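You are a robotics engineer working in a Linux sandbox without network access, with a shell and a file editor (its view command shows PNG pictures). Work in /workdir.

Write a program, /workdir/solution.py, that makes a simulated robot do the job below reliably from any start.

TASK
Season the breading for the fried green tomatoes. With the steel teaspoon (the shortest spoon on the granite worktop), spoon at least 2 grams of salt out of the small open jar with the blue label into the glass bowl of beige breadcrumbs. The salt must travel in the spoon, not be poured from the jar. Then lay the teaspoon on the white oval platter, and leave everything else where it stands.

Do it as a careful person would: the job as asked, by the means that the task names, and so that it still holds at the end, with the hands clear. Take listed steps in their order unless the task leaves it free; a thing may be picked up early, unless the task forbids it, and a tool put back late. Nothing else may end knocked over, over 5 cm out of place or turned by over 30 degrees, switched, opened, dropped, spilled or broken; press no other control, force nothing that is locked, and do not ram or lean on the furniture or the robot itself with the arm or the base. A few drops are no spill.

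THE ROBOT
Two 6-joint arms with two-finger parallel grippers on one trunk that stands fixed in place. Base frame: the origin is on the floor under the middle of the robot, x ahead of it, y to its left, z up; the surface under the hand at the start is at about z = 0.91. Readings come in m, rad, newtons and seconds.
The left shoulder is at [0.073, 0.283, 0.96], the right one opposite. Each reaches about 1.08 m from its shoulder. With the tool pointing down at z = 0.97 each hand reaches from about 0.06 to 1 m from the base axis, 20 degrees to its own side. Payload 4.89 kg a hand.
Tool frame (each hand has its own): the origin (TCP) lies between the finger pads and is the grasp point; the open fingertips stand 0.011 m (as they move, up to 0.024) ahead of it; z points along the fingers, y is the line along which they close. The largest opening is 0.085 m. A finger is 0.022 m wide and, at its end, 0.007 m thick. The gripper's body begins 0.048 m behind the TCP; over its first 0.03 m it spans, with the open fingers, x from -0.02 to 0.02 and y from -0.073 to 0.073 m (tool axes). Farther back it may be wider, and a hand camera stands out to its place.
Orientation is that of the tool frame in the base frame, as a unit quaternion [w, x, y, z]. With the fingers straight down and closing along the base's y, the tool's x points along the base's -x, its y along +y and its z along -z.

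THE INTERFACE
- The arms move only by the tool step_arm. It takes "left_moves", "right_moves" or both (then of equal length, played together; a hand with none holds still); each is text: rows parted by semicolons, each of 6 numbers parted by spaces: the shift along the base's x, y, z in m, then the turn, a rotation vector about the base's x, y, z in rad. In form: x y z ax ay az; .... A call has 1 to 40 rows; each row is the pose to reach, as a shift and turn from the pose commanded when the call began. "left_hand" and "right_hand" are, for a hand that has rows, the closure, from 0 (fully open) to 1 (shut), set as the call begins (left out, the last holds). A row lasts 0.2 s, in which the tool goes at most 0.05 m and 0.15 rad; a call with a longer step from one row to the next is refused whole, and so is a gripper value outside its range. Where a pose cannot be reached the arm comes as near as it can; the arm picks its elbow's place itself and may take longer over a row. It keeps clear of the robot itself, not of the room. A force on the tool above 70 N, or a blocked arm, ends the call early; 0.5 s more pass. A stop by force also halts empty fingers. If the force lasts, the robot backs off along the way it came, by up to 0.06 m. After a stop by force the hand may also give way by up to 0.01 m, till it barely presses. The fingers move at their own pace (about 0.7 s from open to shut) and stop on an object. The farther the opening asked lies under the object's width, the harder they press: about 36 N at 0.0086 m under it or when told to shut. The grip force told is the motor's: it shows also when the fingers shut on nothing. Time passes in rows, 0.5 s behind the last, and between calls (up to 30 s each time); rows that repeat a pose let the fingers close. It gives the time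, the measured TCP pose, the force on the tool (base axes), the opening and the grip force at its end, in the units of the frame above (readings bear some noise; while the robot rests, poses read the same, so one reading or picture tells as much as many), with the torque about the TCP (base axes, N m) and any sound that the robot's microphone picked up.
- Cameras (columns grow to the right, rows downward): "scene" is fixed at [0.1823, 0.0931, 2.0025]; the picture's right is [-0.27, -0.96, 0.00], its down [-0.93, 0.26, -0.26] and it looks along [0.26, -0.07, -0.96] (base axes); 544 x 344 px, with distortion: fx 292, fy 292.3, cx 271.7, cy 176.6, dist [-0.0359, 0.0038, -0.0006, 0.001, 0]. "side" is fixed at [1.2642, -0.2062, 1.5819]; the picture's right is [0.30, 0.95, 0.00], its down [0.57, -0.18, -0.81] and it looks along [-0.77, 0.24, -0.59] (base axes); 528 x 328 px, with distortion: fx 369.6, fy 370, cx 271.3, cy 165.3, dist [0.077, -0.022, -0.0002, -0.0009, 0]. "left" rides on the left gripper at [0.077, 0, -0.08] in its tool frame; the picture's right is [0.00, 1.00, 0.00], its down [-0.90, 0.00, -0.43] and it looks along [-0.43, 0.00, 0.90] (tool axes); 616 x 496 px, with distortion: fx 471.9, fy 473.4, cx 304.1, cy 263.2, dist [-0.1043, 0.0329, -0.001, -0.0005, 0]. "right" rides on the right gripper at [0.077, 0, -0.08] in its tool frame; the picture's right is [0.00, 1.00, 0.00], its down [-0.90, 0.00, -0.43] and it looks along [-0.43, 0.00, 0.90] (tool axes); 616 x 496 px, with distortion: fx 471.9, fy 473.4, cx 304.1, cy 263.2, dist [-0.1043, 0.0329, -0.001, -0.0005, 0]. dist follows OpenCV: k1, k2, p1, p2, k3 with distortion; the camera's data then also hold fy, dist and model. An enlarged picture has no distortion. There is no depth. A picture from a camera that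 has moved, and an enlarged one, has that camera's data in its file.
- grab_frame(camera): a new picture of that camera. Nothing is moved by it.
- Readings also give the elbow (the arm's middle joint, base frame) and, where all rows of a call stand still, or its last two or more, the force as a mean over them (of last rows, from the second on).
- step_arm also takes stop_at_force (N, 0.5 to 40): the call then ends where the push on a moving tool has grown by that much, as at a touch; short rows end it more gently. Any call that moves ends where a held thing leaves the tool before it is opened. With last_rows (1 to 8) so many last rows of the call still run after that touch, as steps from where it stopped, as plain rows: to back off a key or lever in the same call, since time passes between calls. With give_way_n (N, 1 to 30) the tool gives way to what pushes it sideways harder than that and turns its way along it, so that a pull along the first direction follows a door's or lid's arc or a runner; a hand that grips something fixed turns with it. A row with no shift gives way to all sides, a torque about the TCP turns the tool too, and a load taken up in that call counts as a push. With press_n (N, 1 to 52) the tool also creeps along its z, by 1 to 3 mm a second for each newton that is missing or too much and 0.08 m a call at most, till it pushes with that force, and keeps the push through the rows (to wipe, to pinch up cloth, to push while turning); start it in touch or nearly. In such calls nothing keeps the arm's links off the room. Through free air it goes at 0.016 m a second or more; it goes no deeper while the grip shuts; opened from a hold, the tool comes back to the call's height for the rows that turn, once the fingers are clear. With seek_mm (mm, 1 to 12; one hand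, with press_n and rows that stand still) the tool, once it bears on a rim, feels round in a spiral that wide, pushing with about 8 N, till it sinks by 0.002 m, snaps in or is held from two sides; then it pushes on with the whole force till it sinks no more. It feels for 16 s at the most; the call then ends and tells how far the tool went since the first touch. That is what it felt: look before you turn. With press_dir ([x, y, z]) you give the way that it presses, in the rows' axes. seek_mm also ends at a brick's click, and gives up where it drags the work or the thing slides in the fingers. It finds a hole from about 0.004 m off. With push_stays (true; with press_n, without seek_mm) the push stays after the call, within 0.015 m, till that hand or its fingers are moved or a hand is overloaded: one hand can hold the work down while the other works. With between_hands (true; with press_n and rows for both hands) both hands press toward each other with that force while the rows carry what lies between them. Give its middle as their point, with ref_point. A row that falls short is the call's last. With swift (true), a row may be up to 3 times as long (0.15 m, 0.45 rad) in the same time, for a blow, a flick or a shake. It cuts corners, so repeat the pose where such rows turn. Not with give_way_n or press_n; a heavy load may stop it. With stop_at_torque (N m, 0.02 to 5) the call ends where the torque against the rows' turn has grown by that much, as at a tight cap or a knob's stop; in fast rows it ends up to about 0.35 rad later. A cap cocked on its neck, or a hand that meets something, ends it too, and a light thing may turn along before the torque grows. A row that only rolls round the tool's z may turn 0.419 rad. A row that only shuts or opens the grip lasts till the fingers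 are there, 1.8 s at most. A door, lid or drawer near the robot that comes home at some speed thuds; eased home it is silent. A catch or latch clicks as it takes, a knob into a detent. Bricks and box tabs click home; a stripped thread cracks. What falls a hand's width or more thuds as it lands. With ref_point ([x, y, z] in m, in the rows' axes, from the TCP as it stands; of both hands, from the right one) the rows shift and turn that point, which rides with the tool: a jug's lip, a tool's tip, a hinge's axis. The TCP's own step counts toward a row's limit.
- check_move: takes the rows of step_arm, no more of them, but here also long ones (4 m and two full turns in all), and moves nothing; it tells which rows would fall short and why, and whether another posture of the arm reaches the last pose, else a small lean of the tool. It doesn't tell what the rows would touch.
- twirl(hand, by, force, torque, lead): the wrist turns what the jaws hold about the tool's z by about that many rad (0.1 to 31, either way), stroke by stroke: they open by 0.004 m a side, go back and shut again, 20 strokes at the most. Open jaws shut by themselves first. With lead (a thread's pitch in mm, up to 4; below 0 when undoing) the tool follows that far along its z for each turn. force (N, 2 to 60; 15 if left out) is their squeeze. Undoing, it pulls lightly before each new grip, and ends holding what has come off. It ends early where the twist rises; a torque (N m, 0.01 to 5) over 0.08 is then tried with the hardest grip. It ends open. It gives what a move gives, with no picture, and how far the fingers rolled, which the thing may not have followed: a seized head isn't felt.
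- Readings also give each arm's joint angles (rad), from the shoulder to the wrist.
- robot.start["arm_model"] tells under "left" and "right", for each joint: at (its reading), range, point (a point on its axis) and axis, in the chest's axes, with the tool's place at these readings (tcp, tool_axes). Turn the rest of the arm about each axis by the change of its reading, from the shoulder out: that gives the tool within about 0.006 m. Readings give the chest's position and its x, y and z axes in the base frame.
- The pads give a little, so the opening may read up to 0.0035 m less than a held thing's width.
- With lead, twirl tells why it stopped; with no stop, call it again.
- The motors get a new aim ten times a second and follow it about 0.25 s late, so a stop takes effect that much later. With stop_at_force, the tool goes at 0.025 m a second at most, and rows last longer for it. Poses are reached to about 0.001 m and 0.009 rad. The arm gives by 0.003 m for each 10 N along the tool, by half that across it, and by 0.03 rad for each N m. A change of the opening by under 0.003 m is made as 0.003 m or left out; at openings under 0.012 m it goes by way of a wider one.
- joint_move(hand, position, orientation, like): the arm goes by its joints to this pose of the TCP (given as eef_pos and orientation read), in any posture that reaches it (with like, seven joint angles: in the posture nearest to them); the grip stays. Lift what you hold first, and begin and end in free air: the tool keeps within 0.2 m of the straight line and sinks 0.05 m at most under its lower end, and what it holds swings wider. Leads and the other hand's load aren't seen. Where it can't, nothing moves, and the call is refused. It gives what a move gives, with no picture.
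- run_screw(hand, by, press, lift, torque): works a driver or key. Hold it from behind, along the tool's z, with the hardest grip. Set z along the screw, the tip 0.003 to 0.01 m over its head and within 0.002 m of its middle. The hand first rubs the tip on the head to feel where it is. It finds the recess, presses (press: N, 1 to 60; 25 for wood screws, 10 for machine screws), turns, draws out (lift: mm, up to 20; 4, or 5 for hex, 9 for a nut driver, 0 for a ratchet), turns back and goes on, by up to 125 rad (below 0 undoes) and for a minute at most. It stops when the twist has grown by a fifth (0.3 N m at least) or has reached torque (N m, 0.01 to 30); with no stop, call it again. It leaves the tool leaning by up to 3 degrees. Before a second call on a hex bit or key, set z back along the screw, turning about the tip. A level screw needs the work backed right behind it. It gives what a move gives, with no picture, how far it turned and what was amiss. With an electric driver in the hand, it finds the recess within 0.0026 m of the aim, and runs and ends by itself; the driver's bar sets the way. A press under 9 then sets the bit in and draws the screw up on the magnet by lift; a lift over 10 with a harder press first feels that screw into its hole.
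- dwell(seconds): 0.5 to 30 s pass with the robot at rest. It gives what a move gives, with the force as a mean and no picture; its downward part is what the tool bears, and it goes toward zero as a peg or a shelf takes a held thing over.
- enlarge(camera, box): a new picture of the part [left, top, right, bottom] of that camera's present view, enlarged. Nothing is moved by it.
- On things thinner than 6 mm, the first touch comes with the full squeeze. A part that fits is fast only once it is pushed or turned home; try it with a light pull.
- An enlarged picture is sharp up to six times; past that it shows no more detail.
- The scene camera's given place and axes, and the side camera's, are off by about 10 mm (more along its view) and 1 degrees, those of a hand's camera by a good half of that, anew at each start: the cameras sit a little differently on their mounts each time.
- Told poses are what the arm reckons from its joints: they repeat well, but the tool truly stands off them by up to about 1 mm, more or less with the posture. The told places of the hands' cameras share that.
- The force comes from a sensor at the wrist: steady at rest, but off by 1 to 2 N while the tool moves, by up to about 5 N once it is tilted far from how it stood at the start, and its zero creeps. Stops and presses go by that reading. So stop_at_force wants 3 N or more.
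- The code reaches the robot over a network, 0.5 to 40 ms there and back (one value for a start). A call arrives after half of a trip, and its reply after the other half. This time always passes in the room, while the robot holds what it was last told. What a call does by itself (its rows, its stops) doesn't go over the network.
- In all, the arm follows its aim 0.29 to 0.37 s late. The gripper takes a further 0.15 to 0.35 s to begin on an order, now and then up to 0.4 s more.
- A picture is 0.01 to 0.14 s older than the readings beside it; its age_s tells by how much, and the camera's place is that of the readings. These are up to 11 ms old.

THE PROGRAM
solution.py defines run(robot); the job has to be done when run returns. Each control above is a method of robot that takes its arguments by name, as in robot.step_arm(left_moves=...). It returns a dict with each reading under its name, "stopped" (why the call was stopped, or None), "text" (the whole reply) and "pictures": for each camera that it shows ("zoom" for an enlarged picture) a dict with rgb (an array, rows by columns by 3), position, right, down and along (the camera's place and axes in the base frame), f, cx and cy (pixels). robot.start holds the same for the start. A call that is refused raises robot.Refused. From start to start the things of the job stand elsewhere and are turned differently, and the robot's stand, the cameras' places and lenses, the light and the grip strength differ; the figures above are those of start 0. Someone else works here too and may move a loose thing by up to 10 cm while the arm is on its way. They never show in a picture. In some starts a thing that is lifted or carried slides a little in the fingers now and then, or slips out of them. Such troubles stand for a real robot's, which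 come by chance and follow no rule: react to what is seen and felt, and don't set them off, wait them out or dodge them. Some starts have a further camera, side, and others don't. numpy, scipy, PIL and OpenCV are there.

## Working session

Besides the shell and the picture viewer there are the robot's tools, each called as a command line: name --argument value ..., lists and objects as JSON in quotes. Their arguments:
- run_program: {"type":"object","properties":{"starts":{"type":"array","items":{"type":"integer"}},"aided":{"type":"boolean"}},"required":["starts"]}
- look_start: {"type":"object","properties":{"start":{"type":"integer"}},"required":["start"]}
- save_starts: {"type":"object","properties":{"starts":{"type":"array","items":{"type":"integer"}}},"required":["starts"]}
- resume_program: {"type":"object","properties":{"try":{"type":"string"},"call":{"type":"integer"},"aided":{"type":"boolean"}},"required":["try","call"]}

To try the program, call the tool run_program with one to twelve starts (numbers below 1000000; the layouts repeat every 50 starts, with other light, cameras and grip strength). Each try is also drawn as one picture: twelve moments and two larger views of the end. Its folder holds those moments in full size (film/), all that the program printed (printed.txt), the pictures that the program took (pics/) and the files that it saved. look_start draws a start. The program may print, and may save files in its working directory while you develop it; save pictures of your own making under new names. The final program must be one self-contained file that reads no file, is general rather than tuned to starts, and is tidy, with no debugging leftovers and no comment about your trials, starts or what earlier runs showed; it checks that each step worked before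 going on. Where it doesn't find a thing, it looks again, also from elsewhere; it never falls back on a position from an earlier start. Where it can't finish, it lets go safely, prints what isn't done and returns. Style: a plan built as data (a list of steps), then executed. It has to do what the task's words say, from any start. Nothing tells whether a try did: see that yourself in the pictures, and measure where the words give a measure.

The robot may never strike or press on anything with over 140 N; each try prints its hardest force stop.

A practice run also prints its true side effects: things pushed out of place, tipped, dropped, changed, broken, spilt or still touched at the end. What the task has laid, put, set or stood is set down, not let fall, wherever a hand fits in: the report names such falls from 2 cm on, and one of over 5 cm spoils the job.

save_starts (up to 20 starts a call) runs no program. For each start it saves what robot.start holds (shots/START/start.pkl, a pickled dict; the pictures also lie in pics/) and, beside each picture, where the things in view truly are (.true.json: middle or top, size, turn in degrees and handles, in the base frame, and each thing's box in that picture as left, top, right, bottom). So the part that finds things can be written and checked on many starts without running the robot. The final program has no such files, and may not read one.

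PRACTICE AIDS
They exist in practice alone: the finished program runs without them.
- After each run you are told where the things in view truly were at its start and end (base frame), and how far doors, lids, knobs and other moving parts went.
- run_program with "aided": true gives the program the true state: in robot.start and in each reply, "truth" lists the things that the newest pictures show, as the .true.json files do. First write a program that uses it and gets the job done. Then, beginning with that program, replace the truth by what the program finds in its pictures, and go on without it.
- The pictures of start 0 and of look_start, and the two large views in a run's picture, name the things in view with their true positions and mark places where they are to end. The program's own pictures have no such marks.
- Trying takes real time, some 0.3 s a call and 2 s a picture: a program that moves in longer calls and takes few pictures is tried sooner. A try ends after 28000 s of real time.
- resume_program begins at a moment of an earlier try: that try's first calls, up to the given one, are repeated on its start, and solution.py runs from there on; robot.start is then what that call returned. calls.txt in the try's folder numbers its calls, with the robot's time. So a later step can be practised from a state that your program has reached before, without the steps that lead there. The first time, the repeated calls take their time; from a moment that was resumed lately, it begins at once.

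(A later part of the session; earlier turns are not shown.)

run_program --starts '[30,31,32,33,34,35,36,37,38,39]' --aided false

```text
start 30: the program ran to its end; ended at 216 s after 125 calls; force stops 0; side effects: none; picture: runs/034_start30/film.png
truly, at the start (base frame, m): teaspoon middle [0.418, -0.099, 0.917], turned -108.0 degrees; salt jar middle [0.438, 0.063, 0.942], turned 0.0 degrees; crumb bowl middle [0.871, 0.184, 0.956], turned -90.0 degrees; serving platter middle [0.37, 0.3, 0.924], turned -90.0 degrees; salt jar cap middle [0.62, -0.15, 0.918], turned -90.0 degrees; green tomato slice middle [0.594, 0.403, 0.92], turned -121.0 degrees; green tomato slice middle [0.604, 0.324, 0.92], turned -168.0 degrees; green tomato slice middle [0.6, 0.159, 0.92], turned 98.0 degrees; green tomato slice middle [0.593, 0.244, 0.92], turned 145.0 degrees; green tomato slice middle [0.703, 0.393, 0.92], turned 51.0 degrees; baking tray middle [0.641, 0.274, 0.922], turned -92.0 degrees; paper towel middle [0.641, 0.273, 0.914], its own corners [[0.534, 0.452, 0.915], [0.524, 0.1, 0.914], [0.748, 0.094, 0.914], [0.758, 0.446, 0.914]], 100% lying open; green tomato slice middle [0.713, 0.307, 0.92], turned 4.0 degrees; dredging fork middle [0.555, 0.65, 0.921], turned -86.0 degrees; green tomato slice middle [0.706, 0.16, 0.92], turned -90.0 degrees; green tomato slice middle [0.716, 0.235, 0.921], turned -43.0 degrees
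truly, at the end (base frame, m): teaspoon middle [0.368, 0.297, 0.923], turned 89.0 degrees; salt jar middle [0.435, 0.066, 0.942], turned -1.0 degrees; crumb bowl middle [0.871, 0.184, 0.956], turned -90.0 degrees; serving platter middle [0.37, 0.3, 0.924], turned -90.0 degrees; green tomato slice middle [0.593, 0.244, 0.92], turned 145.0 degrees; green tomato slice middle [0.604, 0.324, 0.92], turned -168.0 degrees; green tomato slice middle [0.6, 0.159, 0.92], turned 98.0 degrees; green tomato slice middle [0.594, 0.403, 0.92], turned -121.0 degrees; baking tray middle [0.641, 0.274, 0.922], turned -92.0 degrees; paper towel middle [0.641, 0.273, 0.914], its own corners [[0.534, 0.452, 0.915], [0.524, 0.1, 0.914], [0.748, 0.094, 0.914], [0.758, 0.446, 0.914]], 100% lying open
At least 3.8 g of salt went into the breadcrumbs.
The teaspoon lies on the platter.

start 31: the program ran to its end; ended at 164 s after 94 calls; force stops 0; side effects: none; picture: runs/034_start31/film.png
truly, at the start (base frame, m): teaspoon middle [0.38, -0.236, 0.917], turned -117.0 degrees; salt jar middle [0.419, -0.041, 0.942], turned 56.0 degrees; crumb bowl middle [0.821, 0.134, 0.956], turned -90.0 degrees; serving platter middle [0.32, 0.25, 0.924], turned -90.0 degrees; green tomato slice middle [0.554, 0.274, 0.92], turned -168.0 degrees; green tomato slice middle [0.543, 0.194, 0.92], turned 145.0 degrees; green tomato slice middle [0.544, 0.353, 0.92], turned -121.0 degrees; baking tray middle [0.591, 0.224, 0.922], turned -92.0 degrees; paper towel middle [0.591, 0.223, 0.914], its own corners [[0.484, 0.402, 0.915], [0.474, 0.05, 0.914], [0.698, 0.044, 0.914], [0.708, 0.396, 0.914]], 100% lying open; green tomato slice middle [0.55, 0.109, 0.92], turned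 98.0 degrees; green tomato slice middle [0.663, 0.257, 0.92], turned 4.0 degrees; green tomato slice middle [0.653, 0.343, 0.92], turned 51.0 degrees; green tomato slice middle [0.666, 0.185, 0.921], turned -43.0 degrees; green tomato slice middle [0.656, 0.109, 0.92], turned -90.0 degrees; salt jar cap middle [0.57, -0.2, 0.918], turned -90.0 degrees; buttermilk bowl middle [0.822, 0.329, 0.949], turned -90.0 degrees
truly, at the end (base frame, m): teaspoon middle [0.319, 0.249, 0.923], turned 89.0 degrees; salt jar middle [0.421, -0.034, 0.942], turned 55.0 degrees; crumb bowl middle [0.821, 0.134, 0.956], turned -90.0 degrees; serving platter middle [0.32, 0.25, 0.924], turned -90.0 degrees; green tomato slice middle [0.543, 0.194, 0.92], turned 145.0 degrees; green tomato slice middle [0.554, 0.274, 0.92], turned -168.0 degrees; green tomato slice middle [0.55, 0.109, 0.92], turned 98.0 degrees; green tomato slice middle [0.544, 0.353, 0.92], turned -121.0 degrees; baking tray middle [0.591, 0.224, 0.922], turned -92.0 degrees; paper towel middle [0.591, 0.223, 0.914], its own corners [[0.484, 0.402, 0.915], [0.474, 0.05, 0.914], [0.698, 0.044, 0.914], [0.708, 0.396, 0.914]], 100% lying open
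At least 3.7 g of salt went into the breadcrumbs.
The teaspoon lies on the platter.

start 32: the program ran to its end; ended at 213 s after 127 calls; force stops 0; side effects: none; picture: runs/034_start32/film.png
truly, at the start (base frame, m): teaspoon middle [0.423, -0.189, 0.917], turned -93.0 degrees; salt jar middle [0.565, -0.092, 0.942], turned -4.0 degrees; crumb bowl middle [0.871, 0.084, 0.956], turned -90.0 degrees; serving platter middle [0.36, 0.219, 0.924], turned -92.0 degrees; green tomato slice middle [0.593, 0.144, 0.92], turned 145.0 degrees; salt jar cap middle [0.62, -0.25, 0.918], turned -90.0 degrees; green tomato slice middle [0.604, 0.224, 0.92], turned -168.0 degrees; baking tray middle [0.641, 0.174, 0.922], turned -92.0 degrees; paper towel middle [0.641, 0.173, 0.914], its own corners [[0.534, 0.352, 0.915], [0.524, 0.0, 0.914], [0.748, -0.006, 0.914], [0.758, 0.346, 0.914]], 100% lying open; green tomato slice middle [0.6, 0.059, 0.92], turned 98.0 degrees; green tomato slice middle [0.594, 0.303, 0.92], turned -121.0 degrees; green tomato slice middle [0.713, 0.207, 0.92], turned 4.0 degrees; green tomato slice middle [0.716, 0.135, 0.921], turned -43.0 degrees; green tomato slice middle [0.703, 0.292, 0.92], turned 51.0 degrees; green tomato slice middle [0.706, 0.059, 0.92], turned -90.0 degrees; glass lid middle [0.87, -0.287, 1.093], turned -109.0 degrees
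truly, at the end (base frame, m): teaspoon middle [0.36, 0.213, 0.923], turned 88.0 degrees; salt jar middle [0.569, -0.082, 0.942], turned -4.0 degrees; crumb bowl middle [0.871, 0.084, 0.956], turned -90.0 degrees; serving platter middle [0.36, 0.219, 0.924], turned -92.0 degrees; green tomato slice middle [0.593, 0.144, 0.92], turned 145.0 degrees; green tomato slice middle [0.604, 0.224, 0.92], turned -168.0 degrees; green tomato slice middle [0.594, 0.303, 0.92], turned -121.0 degrees; green tomato slice middle [0.6, 0.059, 0.92], turned 98.0 degrees; baking tray middle [0.641, 0.174, 0.922], turned -92.0 degrees; paper towel middle [0.641, 0.173, 0.914], its own corners [[0.534, 0.352, 0.915], [0.524, 0.0, 0.914], [0.748, -0.006, 0.914], [0.758, 0.346, 0.914]], 100% lying open
At least 3.3 g of salt went into the breadcrumbs.
The teaspoon lies on the platter.

start 33: the program ran to its end; ended at 240 s after 142 calls; force stops 0; side effects: none; picture: runs/034_start33/film.png
truly, at the start (base frame, m): teaspoon middle [0.295, -0.123, 0.917], turned -78.0 degrees; salt jar middle [0.452, 0.046, 0.942], turned -71.0 degrees; crumb bowl middle [0.871, 0.184, 0.956], turned -90.0 degrees; serving platter middle [0.37, 0.3, 0.924], turned -90.0 degrees; salt jar cap middle [0.62, -0.15, 0.918], turned -90.0 degrees; green tomato slice middle [0.593, 0.244, 0.92], turned 145.0 degrees; green tomato slice middle [0.604, 0.324, 0.92], turned -168.0 degrees; green tomato slice middle [0.594, 0.403, 0.92], turned -121.0 degrees; baking tray middle [0.641, 0.274, 0.922], turned -92.0 degrees; paper towel middle [0.641, 0.273, 0.914], its own corners [[0.534, 0.452, 0.915], [0.524, 0.1, 0.914], [0.748, 0.094, 0.914], [0.758, 0.446, 0.914]], 100%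 lying open; green tomato slice middle [0.6, 0.159, 0.92], turned 98.0 degrees; green tomato slice middle [0.713, 0.307, 0.92], turned 4.0 degrees; green tomato slice middle [0.716, 0.235, 0.921], turned -43.0 degrees; green tomato slice middle [0.703, 0.392, 0.92], turned 51.0 degrees; green tomato slice middle [0.706, 0.159, 0.92], turned -90.0 degrees; glass lid middle [0.87, -0.187, 1.093], turned -109.0 degrees
truly, at the end (base frame, m): teaspoon middle [0.369, 0.3, 0.923], turned 90.0 degrees; salt jar middle [0.451, 0.056, 0.942], turned -73.0 degrees; crumb bowl middle [0.871, 0.184, 0.956], turned -90.0 degrees; serving platter middle [0.37, 0.3, 0.924], turned -90.0 degrees; green tomato slice middle [0.593, 0.244, 0.92], turned 145.0 degrees; green tomato slice middle [0.604, 0.324, 0.92], turned -168.0 degrees; green tomato slice middle [0.6, 0.159, 0.92], turned 98.0 degrees; green tomato slice middle [0.594, 0.403, 0.92], turned -121.0 degrees; baking tray middle [0.641, 0.274, 0.922], turned -92.0 degrees; paper towel middle [0.641, 0.273, 0.914], its own corners [[0.534, 0.452, 0.915], [0.524, 0.1, 0.914], [0.748, 0.094, 0.914], [0.758, 0.446, 0.914]], 100% lying open
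While trying to fill the teaspoon with salt: the teaspoon has shifted in the fingers.
At least 4.2 g of salt went into the breadcrumbs.
The teaspoon lies on the platter.

start 34: the program ran to its end; ended at 611 s after 378 calls; force stops 0; side effects: none; picture: runs/034_start34/film.png
truly, at the start (base frame, m): teaspoon middle [0.444, -0.372, 0.917], turned 86.0 degrees; salt jar middle [0.527, -0.084, 0.942], turned -175.0 degrees; crumb bowl middle [0.821, 0.084, 0.956], turned -90.0 degrees; serving platter middle [0.32, 0.2, 0.924], turned -90.0 degrees; salt jar cap middle [0.57, -0.25, 0.918], turned -90.0 degrees; green tomato slice middle [0.554, 0.224, 0.92], turned -168.0 degrees; glass lid middle [0.82, -0.287, 1.093], turned -109.0 degrees; green tomato slice middle [0.544, 0.303, 0.92], turned -121.0 degrees; green tomato slice middle [0.543, 0.144, 0.92], turned 145.0 degrees; baking tray middle [0.591, 0.174, 0.922], turned -92.0 degrees; paper towel middle [0.591, 0.173, 0.914], its own corners [[0.484, 0.352, 0.915], [0.474, 0.0, 0.914], [0.698, -0.006, 0.914], [0.708, 0.346, 0.914]], 100% lying open; electric skillet middle [0.818, -0.281, 0.992], turned -90.0 degrees; green tomato slice middle [0.663, 0.207, 0.92], turned 4.0 degrees; green tomato slice middle [0.653, 0.293, 0.92], turned 51.0 degrees; green tomato slice middle [0.55, 0.059, 0.92], turned 98.0 degrees; green tomato slice middle [0.666, 0.135, 0.921], turned -43.0 degrees
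truly, at the end (base frame, m): teaspoon middle [0.32, 0.198, 0.923], turned 90.0 degrees; salt jar middle [0.53, -0.076, 0.942], turned -176.0 degrees; crumb bowl middle [0.821, 0.084, 0.956], turned -90.0 degrees; serving platter middle [0.32, 0.2, 0.924], turned -90.0 degrees; green tomato slice middle [0.543, 0.144, 0.92], turned 145.0 degrees; green tomato slice middle [0.554, 0.224, 0.92], turned -168.0 degrees; green tomato slice middle [0.55, 0.059, 0.92], turned 98.0 degrees; green tomato slice middle [0.544, 0.303, 0.92], turned -121.0 degrees; baking tray middle [0.591, 0.174, 0.922], turned -92.0 degrees; paper towel middle [0.591, 0.173, 0.914], its own corners [[0.484, 0.352, 0.915], [0.474, 0.0, 0.914], [0.698, -0.006, 0.914], [0.708, 0.346, 0.914]], 100% lying open
truly, parts that move: heat dial turns from 0 (shut) to 220 (open) degrees: 40 at the start, 40 to 40 on the way, 40 at the end; tongs lock ring slides from 0 (shut) to 13 (open) mm: -0 at the start, -0 to -0 on the way, -0 at the end
While trying to turn the teaspoon within reach: the teaspoon slipped out of the fingers.
While trying to fill the teaspoon with salt: the teaspoon has shifted in the fingers.
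While trying to put the teaspoon down for a new grip: the teaspoon slipped out of the fingers.
While trying to fill the teaspoon with salt: the teaspoon has shifted in the fingers.
While trying to put the teaspoon down for a new grip: the teaspoon slipped out of the fingers.
While trying to fill the teaspoon with salt: the teaspoon has shifted in the fingers.
While trying to take the teaspoon: the teaspoon has moved.
While trying to take the teaspoon: the teaspoon slipped out of the fingers.
At least 3.8 g of salt went into the breadcrumbs.
The teaspoon lies on the platter.

start 35: the program ran to its end; ended at 162 s after 95 calls; force stops 0; side effects: none; picture: runs/034_start35/film.png
truly, at the start (base frame, m): teaspoon middle [0.316, -0.212, 0.917], turned 15.0 degrees; salt jar middle [0.429, 0.035, 0.942], turned 59.0 degrees; crumb bowl middle [0.871, 0.134, 0.956], turned -90.0 degrees; serving platter middle [0.328, 0.347, 0.924], turned 90.0 degrees; green tomato slice middle [0.594, 0.353, 0.92], turned -121.0 degrees; green tomato slice middle [0.604, 0.274, 0.92], turned -168.0 degrees; green tomato slice middle [0.593, 0.194, 0.92], turned 145.0 degrees; baking tray middle [0.641, 0.224, 0.922], turned -92.0 degrees; paper towel middle [0.641, 0.223, 0.914], its own corners [[0.534, 0.402, 0.915], [0.524, 0.05, 0.914], [0.748, 0.044, 0.914], [0.758, 0.396, 0.914]], 100% lying open; green tomato slice middle [0.703, 0.342, 0.92], turned 51.0 degrees; green tomato slice middle [0.713, 0.257, 0.92], turned 4.0 degrees; green tomato slice middle [0.6, 0.109, 0.92], turned 98.0 degrees; salt jar cap middle [0.62, -0.2, 0.918], turned -90.0 degrees; green tomato slice middle [0.716, 0.185, 0.921], turned -43.0 degrees; green tomato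 slice middle [0.706, 0.109, 0.92], turned -90.0 degrees; dredging fork middle [0.555, 0.6, 0.921], turned -86.0 degrees
truly, at the end (base frame, m): teaspoon middle [0.329, 0.347, 0.923], turned 90.0 degrees; salt jar middle [0.43, 0.043, 0.942], turned 59.0 degrees; crumb bowl middle [0.871, 0.134, 0.956], turned -90.0 degrees; serving platter middle [0.328, 0.347, 0.924], turned 90.0 degrees; green tomato slice middle [0.594, 0.353, 0.92], turned -121.0 degrees; green tomato slice middle [0.604, 0.274, 0.92], turned -168.0 degrees; green tomato slice middle [0.593, 0.194, 0.92], turned 145.0 degrees
At least 3.4 g of salt went into the breadcrumbs.
The teaspoon lies on the platter.

start 36: the program ran to its end; ended at 413 s after 263 calls; force stops 1, the hardest at 70 N; side effects: teaspoon was dropped, not set down; teaspoon was let fall 6 cm into its place; picture: runs/034_start36/film.png
truly, at the start (base frame, m): teaspoon middle [0.463, -0.223, 0.917], turned -142.0 degrees; salt jar middle [0.498, -0.06, 0.942], turned 77.0 degrees; crumb bowl middle [0.871, 0.134, 0.956], turned -90.0 degrees; serving platter middle [0.37, 0.25, 0.924], turned -90.0 degrees; green tomato slice middle [0.593, 0.194, 0.92], turned 145.0 degrees; green tomato slice middle [0.604, 0.274, 0.92], turned -168.0 degrees; green tomato slice middle [0.6, 0.109, 0.92], turned 98.0 degrees; salt jar cap middle [0.62, -0.2, 0.918], turned -90.0 degrees; baking tray middle [0.641, 0.224, 0.922], turned -92.0 degrees; paper towel middle [0.641, 0.223, 0.914], its own corners [[0.534, 0.402, 0.915], [0.524, 0.05, 0.914], [0.748, 0.044, 0.914], [0.758, 0.396, 0.914]], 100% lying open; green tomato slice middle [0.594, 0.353, 0.92], turned -121.0 degrees; green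 tomato slice middle [0.716, 0.185, 0.921], turned -43.0 degrees; green tomato slice middle [0.713, 0.257, 0.92], turned 4.0 degrees; green tomato slice middle [0.706, 0.109, 0.92], turned -90.0 degrees; green tomato slice middle [0.703, 0.342, 0.92], turned 51.0 degrees; glass lid middle [0.87, -0.237, 1.093], turned -109.0 degrees
truly, at the end (base frame, m): teaspoon middle [0.564, -0.216, 0.917], turned 137.0 degrees; salt jar middle [0.498, -0.06, 0.942], turned 77.0 degrees; crumb bowl middle [0.871, 0.134, 0.956], turned -90.0 degrees; serving platter middle [0.37, 0.25, 0.924], turned -90.0 degrees; salt jar cap middle [0.613, -0.208, 0.918], turned -70.0 degrees; glass lid middle [0.87, -0.237, 1.093], turned -109.0 degrees; green tomato slice middle [0.6, 0.109, 0.92], turned 98.0 degrees; electric skillet middle [0.868, -0.231, 0.992], turned -90.0 degrees; green tomato slice middle [0.706, 0.109, 0.92], turned -90.0 degrees
While trying to fill the teaspoon with salt: the teaspoon slipped out of the fingers.
While trying to fill the teaspoon with salt: the teaspoon slipped out of the fingers.
While trying to turn the teaspoon within reach: the teaspoon slipped out of the fingers.
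While trying to turn the teaspoon within reach: the fingers missed the teaspoon's handle.
While trying to turn the teaspoon within reach: the fingers missed the teaspoon's handle.
While trying to turn the teaspoon within reach: the fingers missed the teaspoon's handle.
While trying to turn the teaspoon within reach: the fingers missed the teaspoon's handle.
While trying to turn the teaspoon within reach: the fingers missed the teaspoon's handle.
While trying to turn the teaspoon within reach: the left arm was stopped: stopped in row 1 (left hand): the force on the tool passed its limit at 70 N (the readings are from after the stop); the commanded pose is now the measured one.
While trying to turn the teaspoon within reach: the fingers missed the teaspoon's handle.
While trying to turn the teaspoon within reach: the fingers missed the teaspoon's handle.
While trying to turn the teaspoon within reach: the fingers missed the teaspoon's handle.
While trying to take the teaspoon: no free way to the teaspoon.
While trying to take the teaspoon: no free way to the teaspoon.
While trying to take the teaspoon: no free way to the teaspoon.
At least 0.0 g of salt went into the breadcrumbs.
Not done: that is less than 2 g.
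Not done: the teaspoon is not on the platter.

start 37: the program ran to its end; ended at 233 s after 147 calls; force stops 0; side effects: none; picture: runs/034_start37/film.png
truly, at the start (base frame, m): teaspoon middle [0.273, -0.138, 0.917], turned -173.0 degrees; salt jar middle [0.38, 0.015, 0.942], turned -108.0 degrees; crumb bowl middle [0.821, 0.134, 0.956], turned -90.0 degrees; serving platter middle [0.32, 0.25, 0.924], turned -90.0 degrees; green tomato slice middle [0.544, 0.353, 0.92], turned -121.0 degrees; green tomato slice middle [0.554, 0.274, 0.92], turned -168.0 degrees; green tomato slice middle [0.653, 0.343, 0.92], turned 51.0 degrees; baking tray middle [0.591, 0.224, 0.922], turned -92.0 degrees; paper towel middle [0.591, 0.223, 0.914], its own corners [[0.484, 0.402, 0.915], [0.474, 0.05, 0.914], [0.698, 0.044, 0.914], [0.708, 0.396, 0.914]], 100% lying open; green tomato slice middle [0.663, 0.257, 0.92], turned 4.0 degrees; green tomato slice middle [0.543, 0.194, 0.92], turned 145.0 degrees; salt jar cap middle [0.57, -0.2, 0.918], turned -90.0 degrees; dredging fork middle [0.505, 0.6, 0.921], turned -86.0 degrees; flour bowl middle [0.71, 0.55, 0.963], turned -90.0 degrees; green tomato slice middle [0.666, 0.185, 0.921], turned -43.0 degrees; green tomato slice middle [0.55, 0.109, 0.92], turned 98.0 degrees
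truly, at the end (base frame, m): teaspoon middle [0.32, 0.249, 0.923], turned 90.0 degrees; salt jar middle [0.38, 0.02, 0.942], turned -108.0 degrees; crumb bowl middle [0.821, 0.134, 0.956], turned -90.0 degrees; serving platter middle [0.32, 0.25, 0.924], turned -90.0 degrees; green tomato slice middle [0.543, 0.194, 0.92], turned 145.0 degrees; green tomato slice middle [0.554, 0.274, 0.92], turned -168.0 degrees; green tomato slice middle [0.55, 0.109, 0.92], turned 98.0 degrees; green tomato slice middle [0.544, 0.353, 0.92], turned -121.0 degrees; baking tray middle [0.591, 0.224, 0.922], turned -92.0 degrees; paper towel middle [0.591, 0.223, 0.914], its own corners [[0.484, 0.402, 0.915], [0.474, 0.05, 0.914], [0.698, 0.044, 0.914], [0.708, 0.396, 0.914]], 100% lying open
While trying to take the teaspoon: the teaspoon slipped out of the fingers.
At least 3.0 g of salt went into the breadcrumbs.
The teaspoon lies on the platter.

start 38: the program ran to its end; ended at 307 s after 203 calls; force stops 0; side effects: none; picture: runs/034_start38/film.png
truly, at the start (base frame, m): teaspoon middle [0.336, -0.291, 0.917], turned -19.0 degrees; salt jar middle [0.392, -0.051, 0.942], turned 123.0 degrees; crumb bowl middle [0.821, 0.084, 0.956], turned -90.0 degrees; serving platter middle [0.32, 0.2, 0.924], turned -90.0 degrees; green tomato slice middle [0.543, 0.144, 0.92], turned 145.0 degrees; salt jar cap middle [0.57, -0.25, 0.918], turned -90.0 degrees; baking tray middle [0.591, 0.174, 0.922], turned -92.0 degrees; paper towel middle [0.591, 0.173, 0.914], its own corners [[0.484, 0.352, 0.915], [0.474, 0.0, 0.914], [0.698, -0.006, 0.914], [0.708, 0.346, 0.914]], 100% lying open; green tomato slice middle [0.554, 0.224, 0.92], turned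 -168.0 degrees; green tomato slice middle [0.55, 0.059, 0.92], turned 98.0 degrees; green tomato slice middle [0.666, 0.135, 0.921], turned -43.0 degrees; green tomato slice middle [0.663, 0.207, 0.92], turned 4.0 degrees; glass lid middle [0.82, -0.287, 1.093], turned -109.0 degrees; green tomato slice middle [0.656, 0.059, 0.92], turned -90.0 degrees; green tomato slice middle [0.544, 0.303, 0.92], turned -121.0 degrees; green tomato slice middle [0.653, 0.293, 0.92], turned 51.0 degrees
truly, at the end (base frame, m): teaspoon middle [0.32, 0.199, 0.923], turned 89.0 degrees; salt jar middle [0.393, -0.048, 0.942], turned 124.0 degrees; crumb bowl middle [0.821, 0.084, 0.956], turned -90.0 degrees; serving platter middle [0.32, 0.2, 0.924], turned -90.0 degrees; green tomato slice middle [0.543, 0.144, 0.92], turned 145.0 degrees; green tomato slice middle [0.554, 0.224, 0.92], turned -168.0 degrees; green tomato slice middle [0.55, 0.059, 0.92], turned 98.0 degrees; green tomato slice middle [0.544, 0.303, 0.92], turned -121.0 degrees; baking tray middle [0.591, 0.174, 0.922], turned -92.0 degrees; paper towel middle [0.591, 0.173, 0.914], its own corners [[0.484, 0.352, 0.915], [0.474, 0.0, 0.914], [0.698, -0.006, 0.914], [0.708, 0.346, 0.914]], 100% lying open
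While trying to take the teaspoon: the teaspoon slipped out of the fingers.
While trying to fill the teaspoon with salt: the teaspoon has shifted in the fingers.
At least 3.5 g of salt went into the breadcrumbs.
The teaspoon lies on the platter.

start 39: the program ran to its end; ended at 152 s after 95 calls; force stops 0; side effects: none; picture: runs/034_start39/film.png
truly, at the start (base frame, m): teaspoon middle [0.267, -0.178, 0.917], turned 60.0 degrees; salt jar middle [0.497, -0.105, 0.942], turned -56.0 degrees; crumb bowl middle [0.821, 0.084, 0.956], turned -90.0 degrees; serving platter middle [0.307, 0.246, 0.924], turned -87.0 degrees; salt jar cap middle [0.57, -0.25, 0.918], turned -90.0 degrees; green tomato slice middle [0.554, 0.224, 0.92], turned -168.0 degrees; green tomato slice middle [0.543, 0.144, 0.92], turned 145.0 degrees; green tomato slice middle [0.544, 0.303, 0.92], turned -121.0 degrees; baking tray middle [0.591, 0.174, 0.922], turned -92.0 degrees; paper towel middle [0.591, 0.173, 0.914], its own corners [[0.484, 0.352, 0.915], [0.474, 0.0, 0.914], [0.698, -0.006, 0.914], [0.708, 0.346, 0.914]], 100% lying open; glass lid middle [0.82, -0.287, 1.093], turned -109.0 degrees; green tomato slice middle [0.663, 0.207, 0.92], turned 4.0 degrees; green tomato slice middle [0.653, 0.293, 0.92], turned 51.0 degrees; green tomato slice middle [0.55, 0.059, 0.92], turned 98.0 degrees; green tomato slice middle [0.666, 0.135, 0.921], turned -43.0 degrees; electric skillet middle [0.818, -0.281, 0.992], turned -90.0 degrees
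truly, at the end (base frame, m): teaspoon middle [0.308, 0.247, 0.923], turned 94.0 degrees; salt jar middle [0.502, -0.095, 0.942], turned -55.0 degrees; crumb bowl middle [0.821, 0.084, 0.956], turned -90.0 degrees; serving platter middle [0.307, 0.246, 0.924], turned -87.0 degrees; green tomato slice middle [0.543, 0.144, 0.92], turned 145.0 degrees; green tomato slice middle [0.554, 0.224, 0.92], turned -168.0 degrees; green tomato slice middle [0.544, 0.303, 0.92], turned -121.0 degrees; green tomato slice middle [0.55, 0.059, 0.92], turned 98.0 degrees; baking tray middle [0.591, 0.174, 0.922], turned -92.0 degrees; paper towel middle [0.591, 0.173, 0.914], its own corners [[0.484, 0.352, 0.915], [0.474, 0.0, 0.914], [0.698, -0.006, 0.914], [0.708, 0.346, 0.914]], 100% lying open
At least 2.8 g of salt went into the breadcrumbs.
The teaspoon lies on the platter.
```

View /workdir/runs/034_start36/film.png

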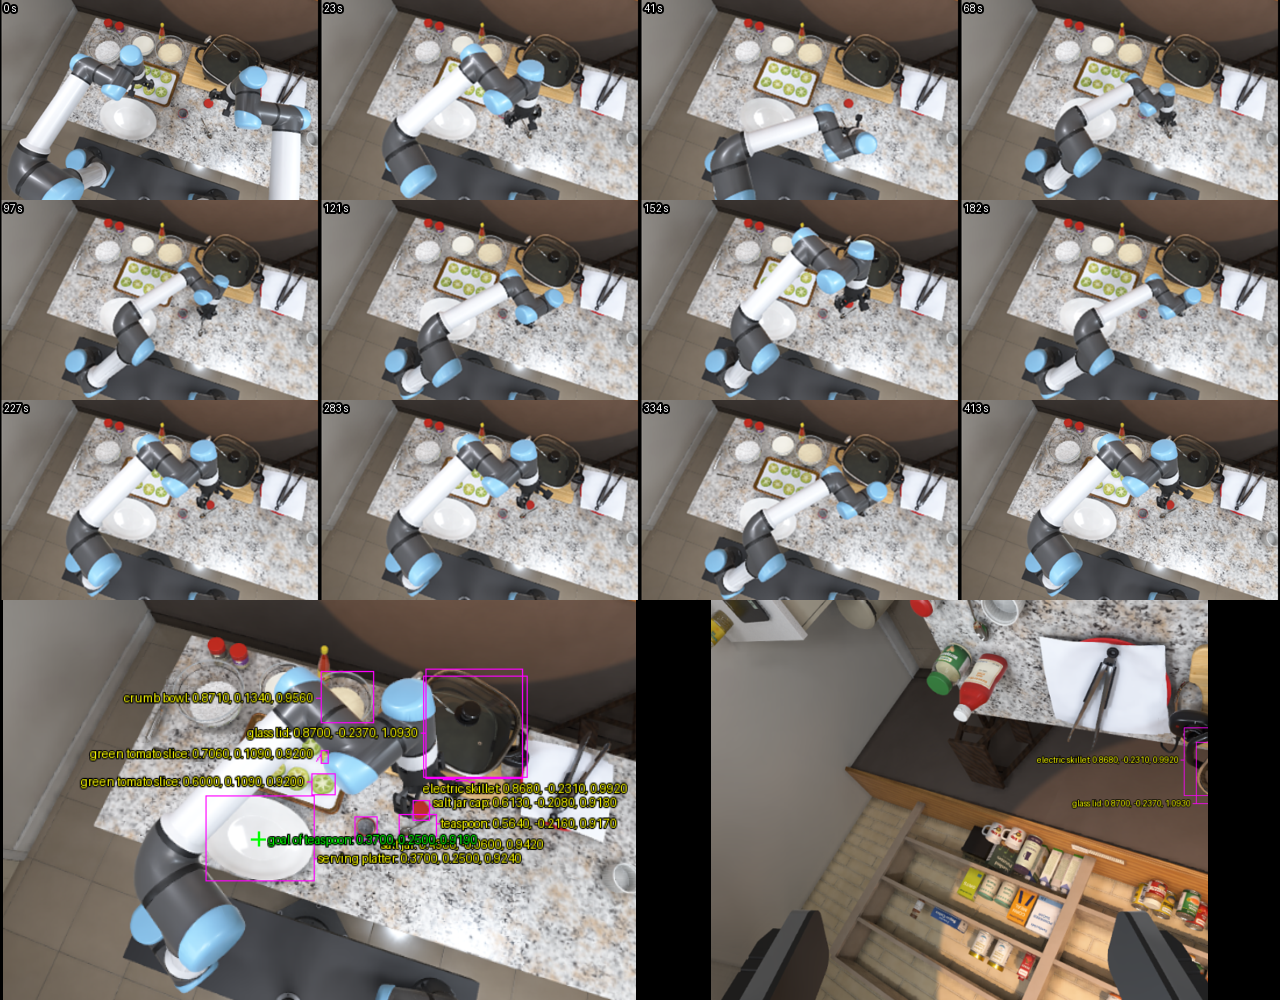

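```bash
cd /workdir && ls runs/034_start36 runs/034_start36/pics | head -150 && cut -c1-170 runs/034_start36/calls.txt | sed -n 1,400p | awk '{print substr($0,1,110)}' | head -5; cat zs.py; wc -l src/*
```

```text
runs/034_start36:
calls.txt
film
film.png
pics
printed.txt
solution.py

runs/034_start36/pics:
000_left.json
000_left.png
000_right.json
000_right.png
000_scene.json
000_scene.png
000_side.json
000_side.png
010_left.json
010_left.png
011_zoom.json
011_zoom.png
016_left.json
016_left.png
017_zoom.json
017_zoom.png
022_left.json
022_left.png
027_left.json
027_left.png
031_left.json
031_left.png
034_left.json
034_left.png
038_left.json
038_left.png
042_left.json
042_left.png
045_left.json
045_left.png
057_zoom.json
057_zoom.png
063_left.json
063_left.png
064_zoom.json
064_zoom.png
068_left.json
068_left.png
082_left.json
082_left.png
086_left.json
086_left.png
097_zoom.json
097_zoom.png
103_left.json
103_left.png
104_zoom.json
104_zoom.png
108_left.json
108_left.png
122_left.json
122_left.png
123_zoom.json
123_zoom.png
127_left.json
127_left.png
141_left.json
141_left.png
156_left.json
156_left.png
157_zoom.json
157_zoom.png
161_left.json
161_left.png
175_left.json
175_left.png
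176_zoom.json
176_zoom.png
180_left.json
180_left.png
194_left.json
194_left.png
195_zoom.json
195_zoom.png
199_left.json
199_left.png
213_left.json
213_left.png
214_zoom.json
214_zoom.png
218_left.json
218_left.png
232_left.json
232_left.png
233_zoom.json
233_zoom.png
237_left.json
237_left.png
250_left.json
250_left.png
264_left.json
264_left.png
265_zoom.json
265_zoom.png
269_left.json
269_left.png
283_left.json
283_left.png
284_zoom.json
284_zoom.png
287_left.json
287_left.png
301_left.json
301_left.png
302_zoom.json
302_zoom.png
1 0.1 s check_move
2 1.1 s step_arm
3 1.2 s check_move
4 2.2 s step_arm
5 2.3 s check_move
import sys,glob,cv2,numpy as np
# zs.py out cols scale run pattern
out,cols,scale=sys.argv[1],int(sys.argv[2]),float(sys.argv[3]);ims=[]
for a in sys.argv[4:]:
    r,ns=a.split(':')
    for n in ns.split(','):
      for f in sorted(glob.glob(f'runs/{r}/pics/{int(n):03d}_*.png' if n.isdigit() else f'runs/{r}/pics/*{n}.png')):
        im=cv2.imread(f);k=min(616*scale/im.shape[1],496*scale/im.shape[0]);im=cv2.resize(im,None,fx=k,fy=k,interpolation=cv2.INTER_AREA)
        c=np.zeros((int(496*scale)+1,int(616*scale)+1,3),np.uint8);c[:im.shape[0],:im.shape[1]]=im
        cv2.putText(c,r[4:]+' '+f.split('/')[-1][:-4],(3,12),0,0.4,(0,255,255),1);ims.append(c)
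while len(ims)%cols:ims.append(np.zeros_like(ims[0]))
cv2.imwrite('v/'+out,np.vstack([np.hstack(ims[i:i+cols]) for i in range(0,len(ims),cols)]))
  114 src/a_head.py
  249 src/b_arm.py
  114 src/c_eye.py
   64 src/d_calib.py
  271 src/e_find.py
  457 src/f_job.py
 1269 total
```

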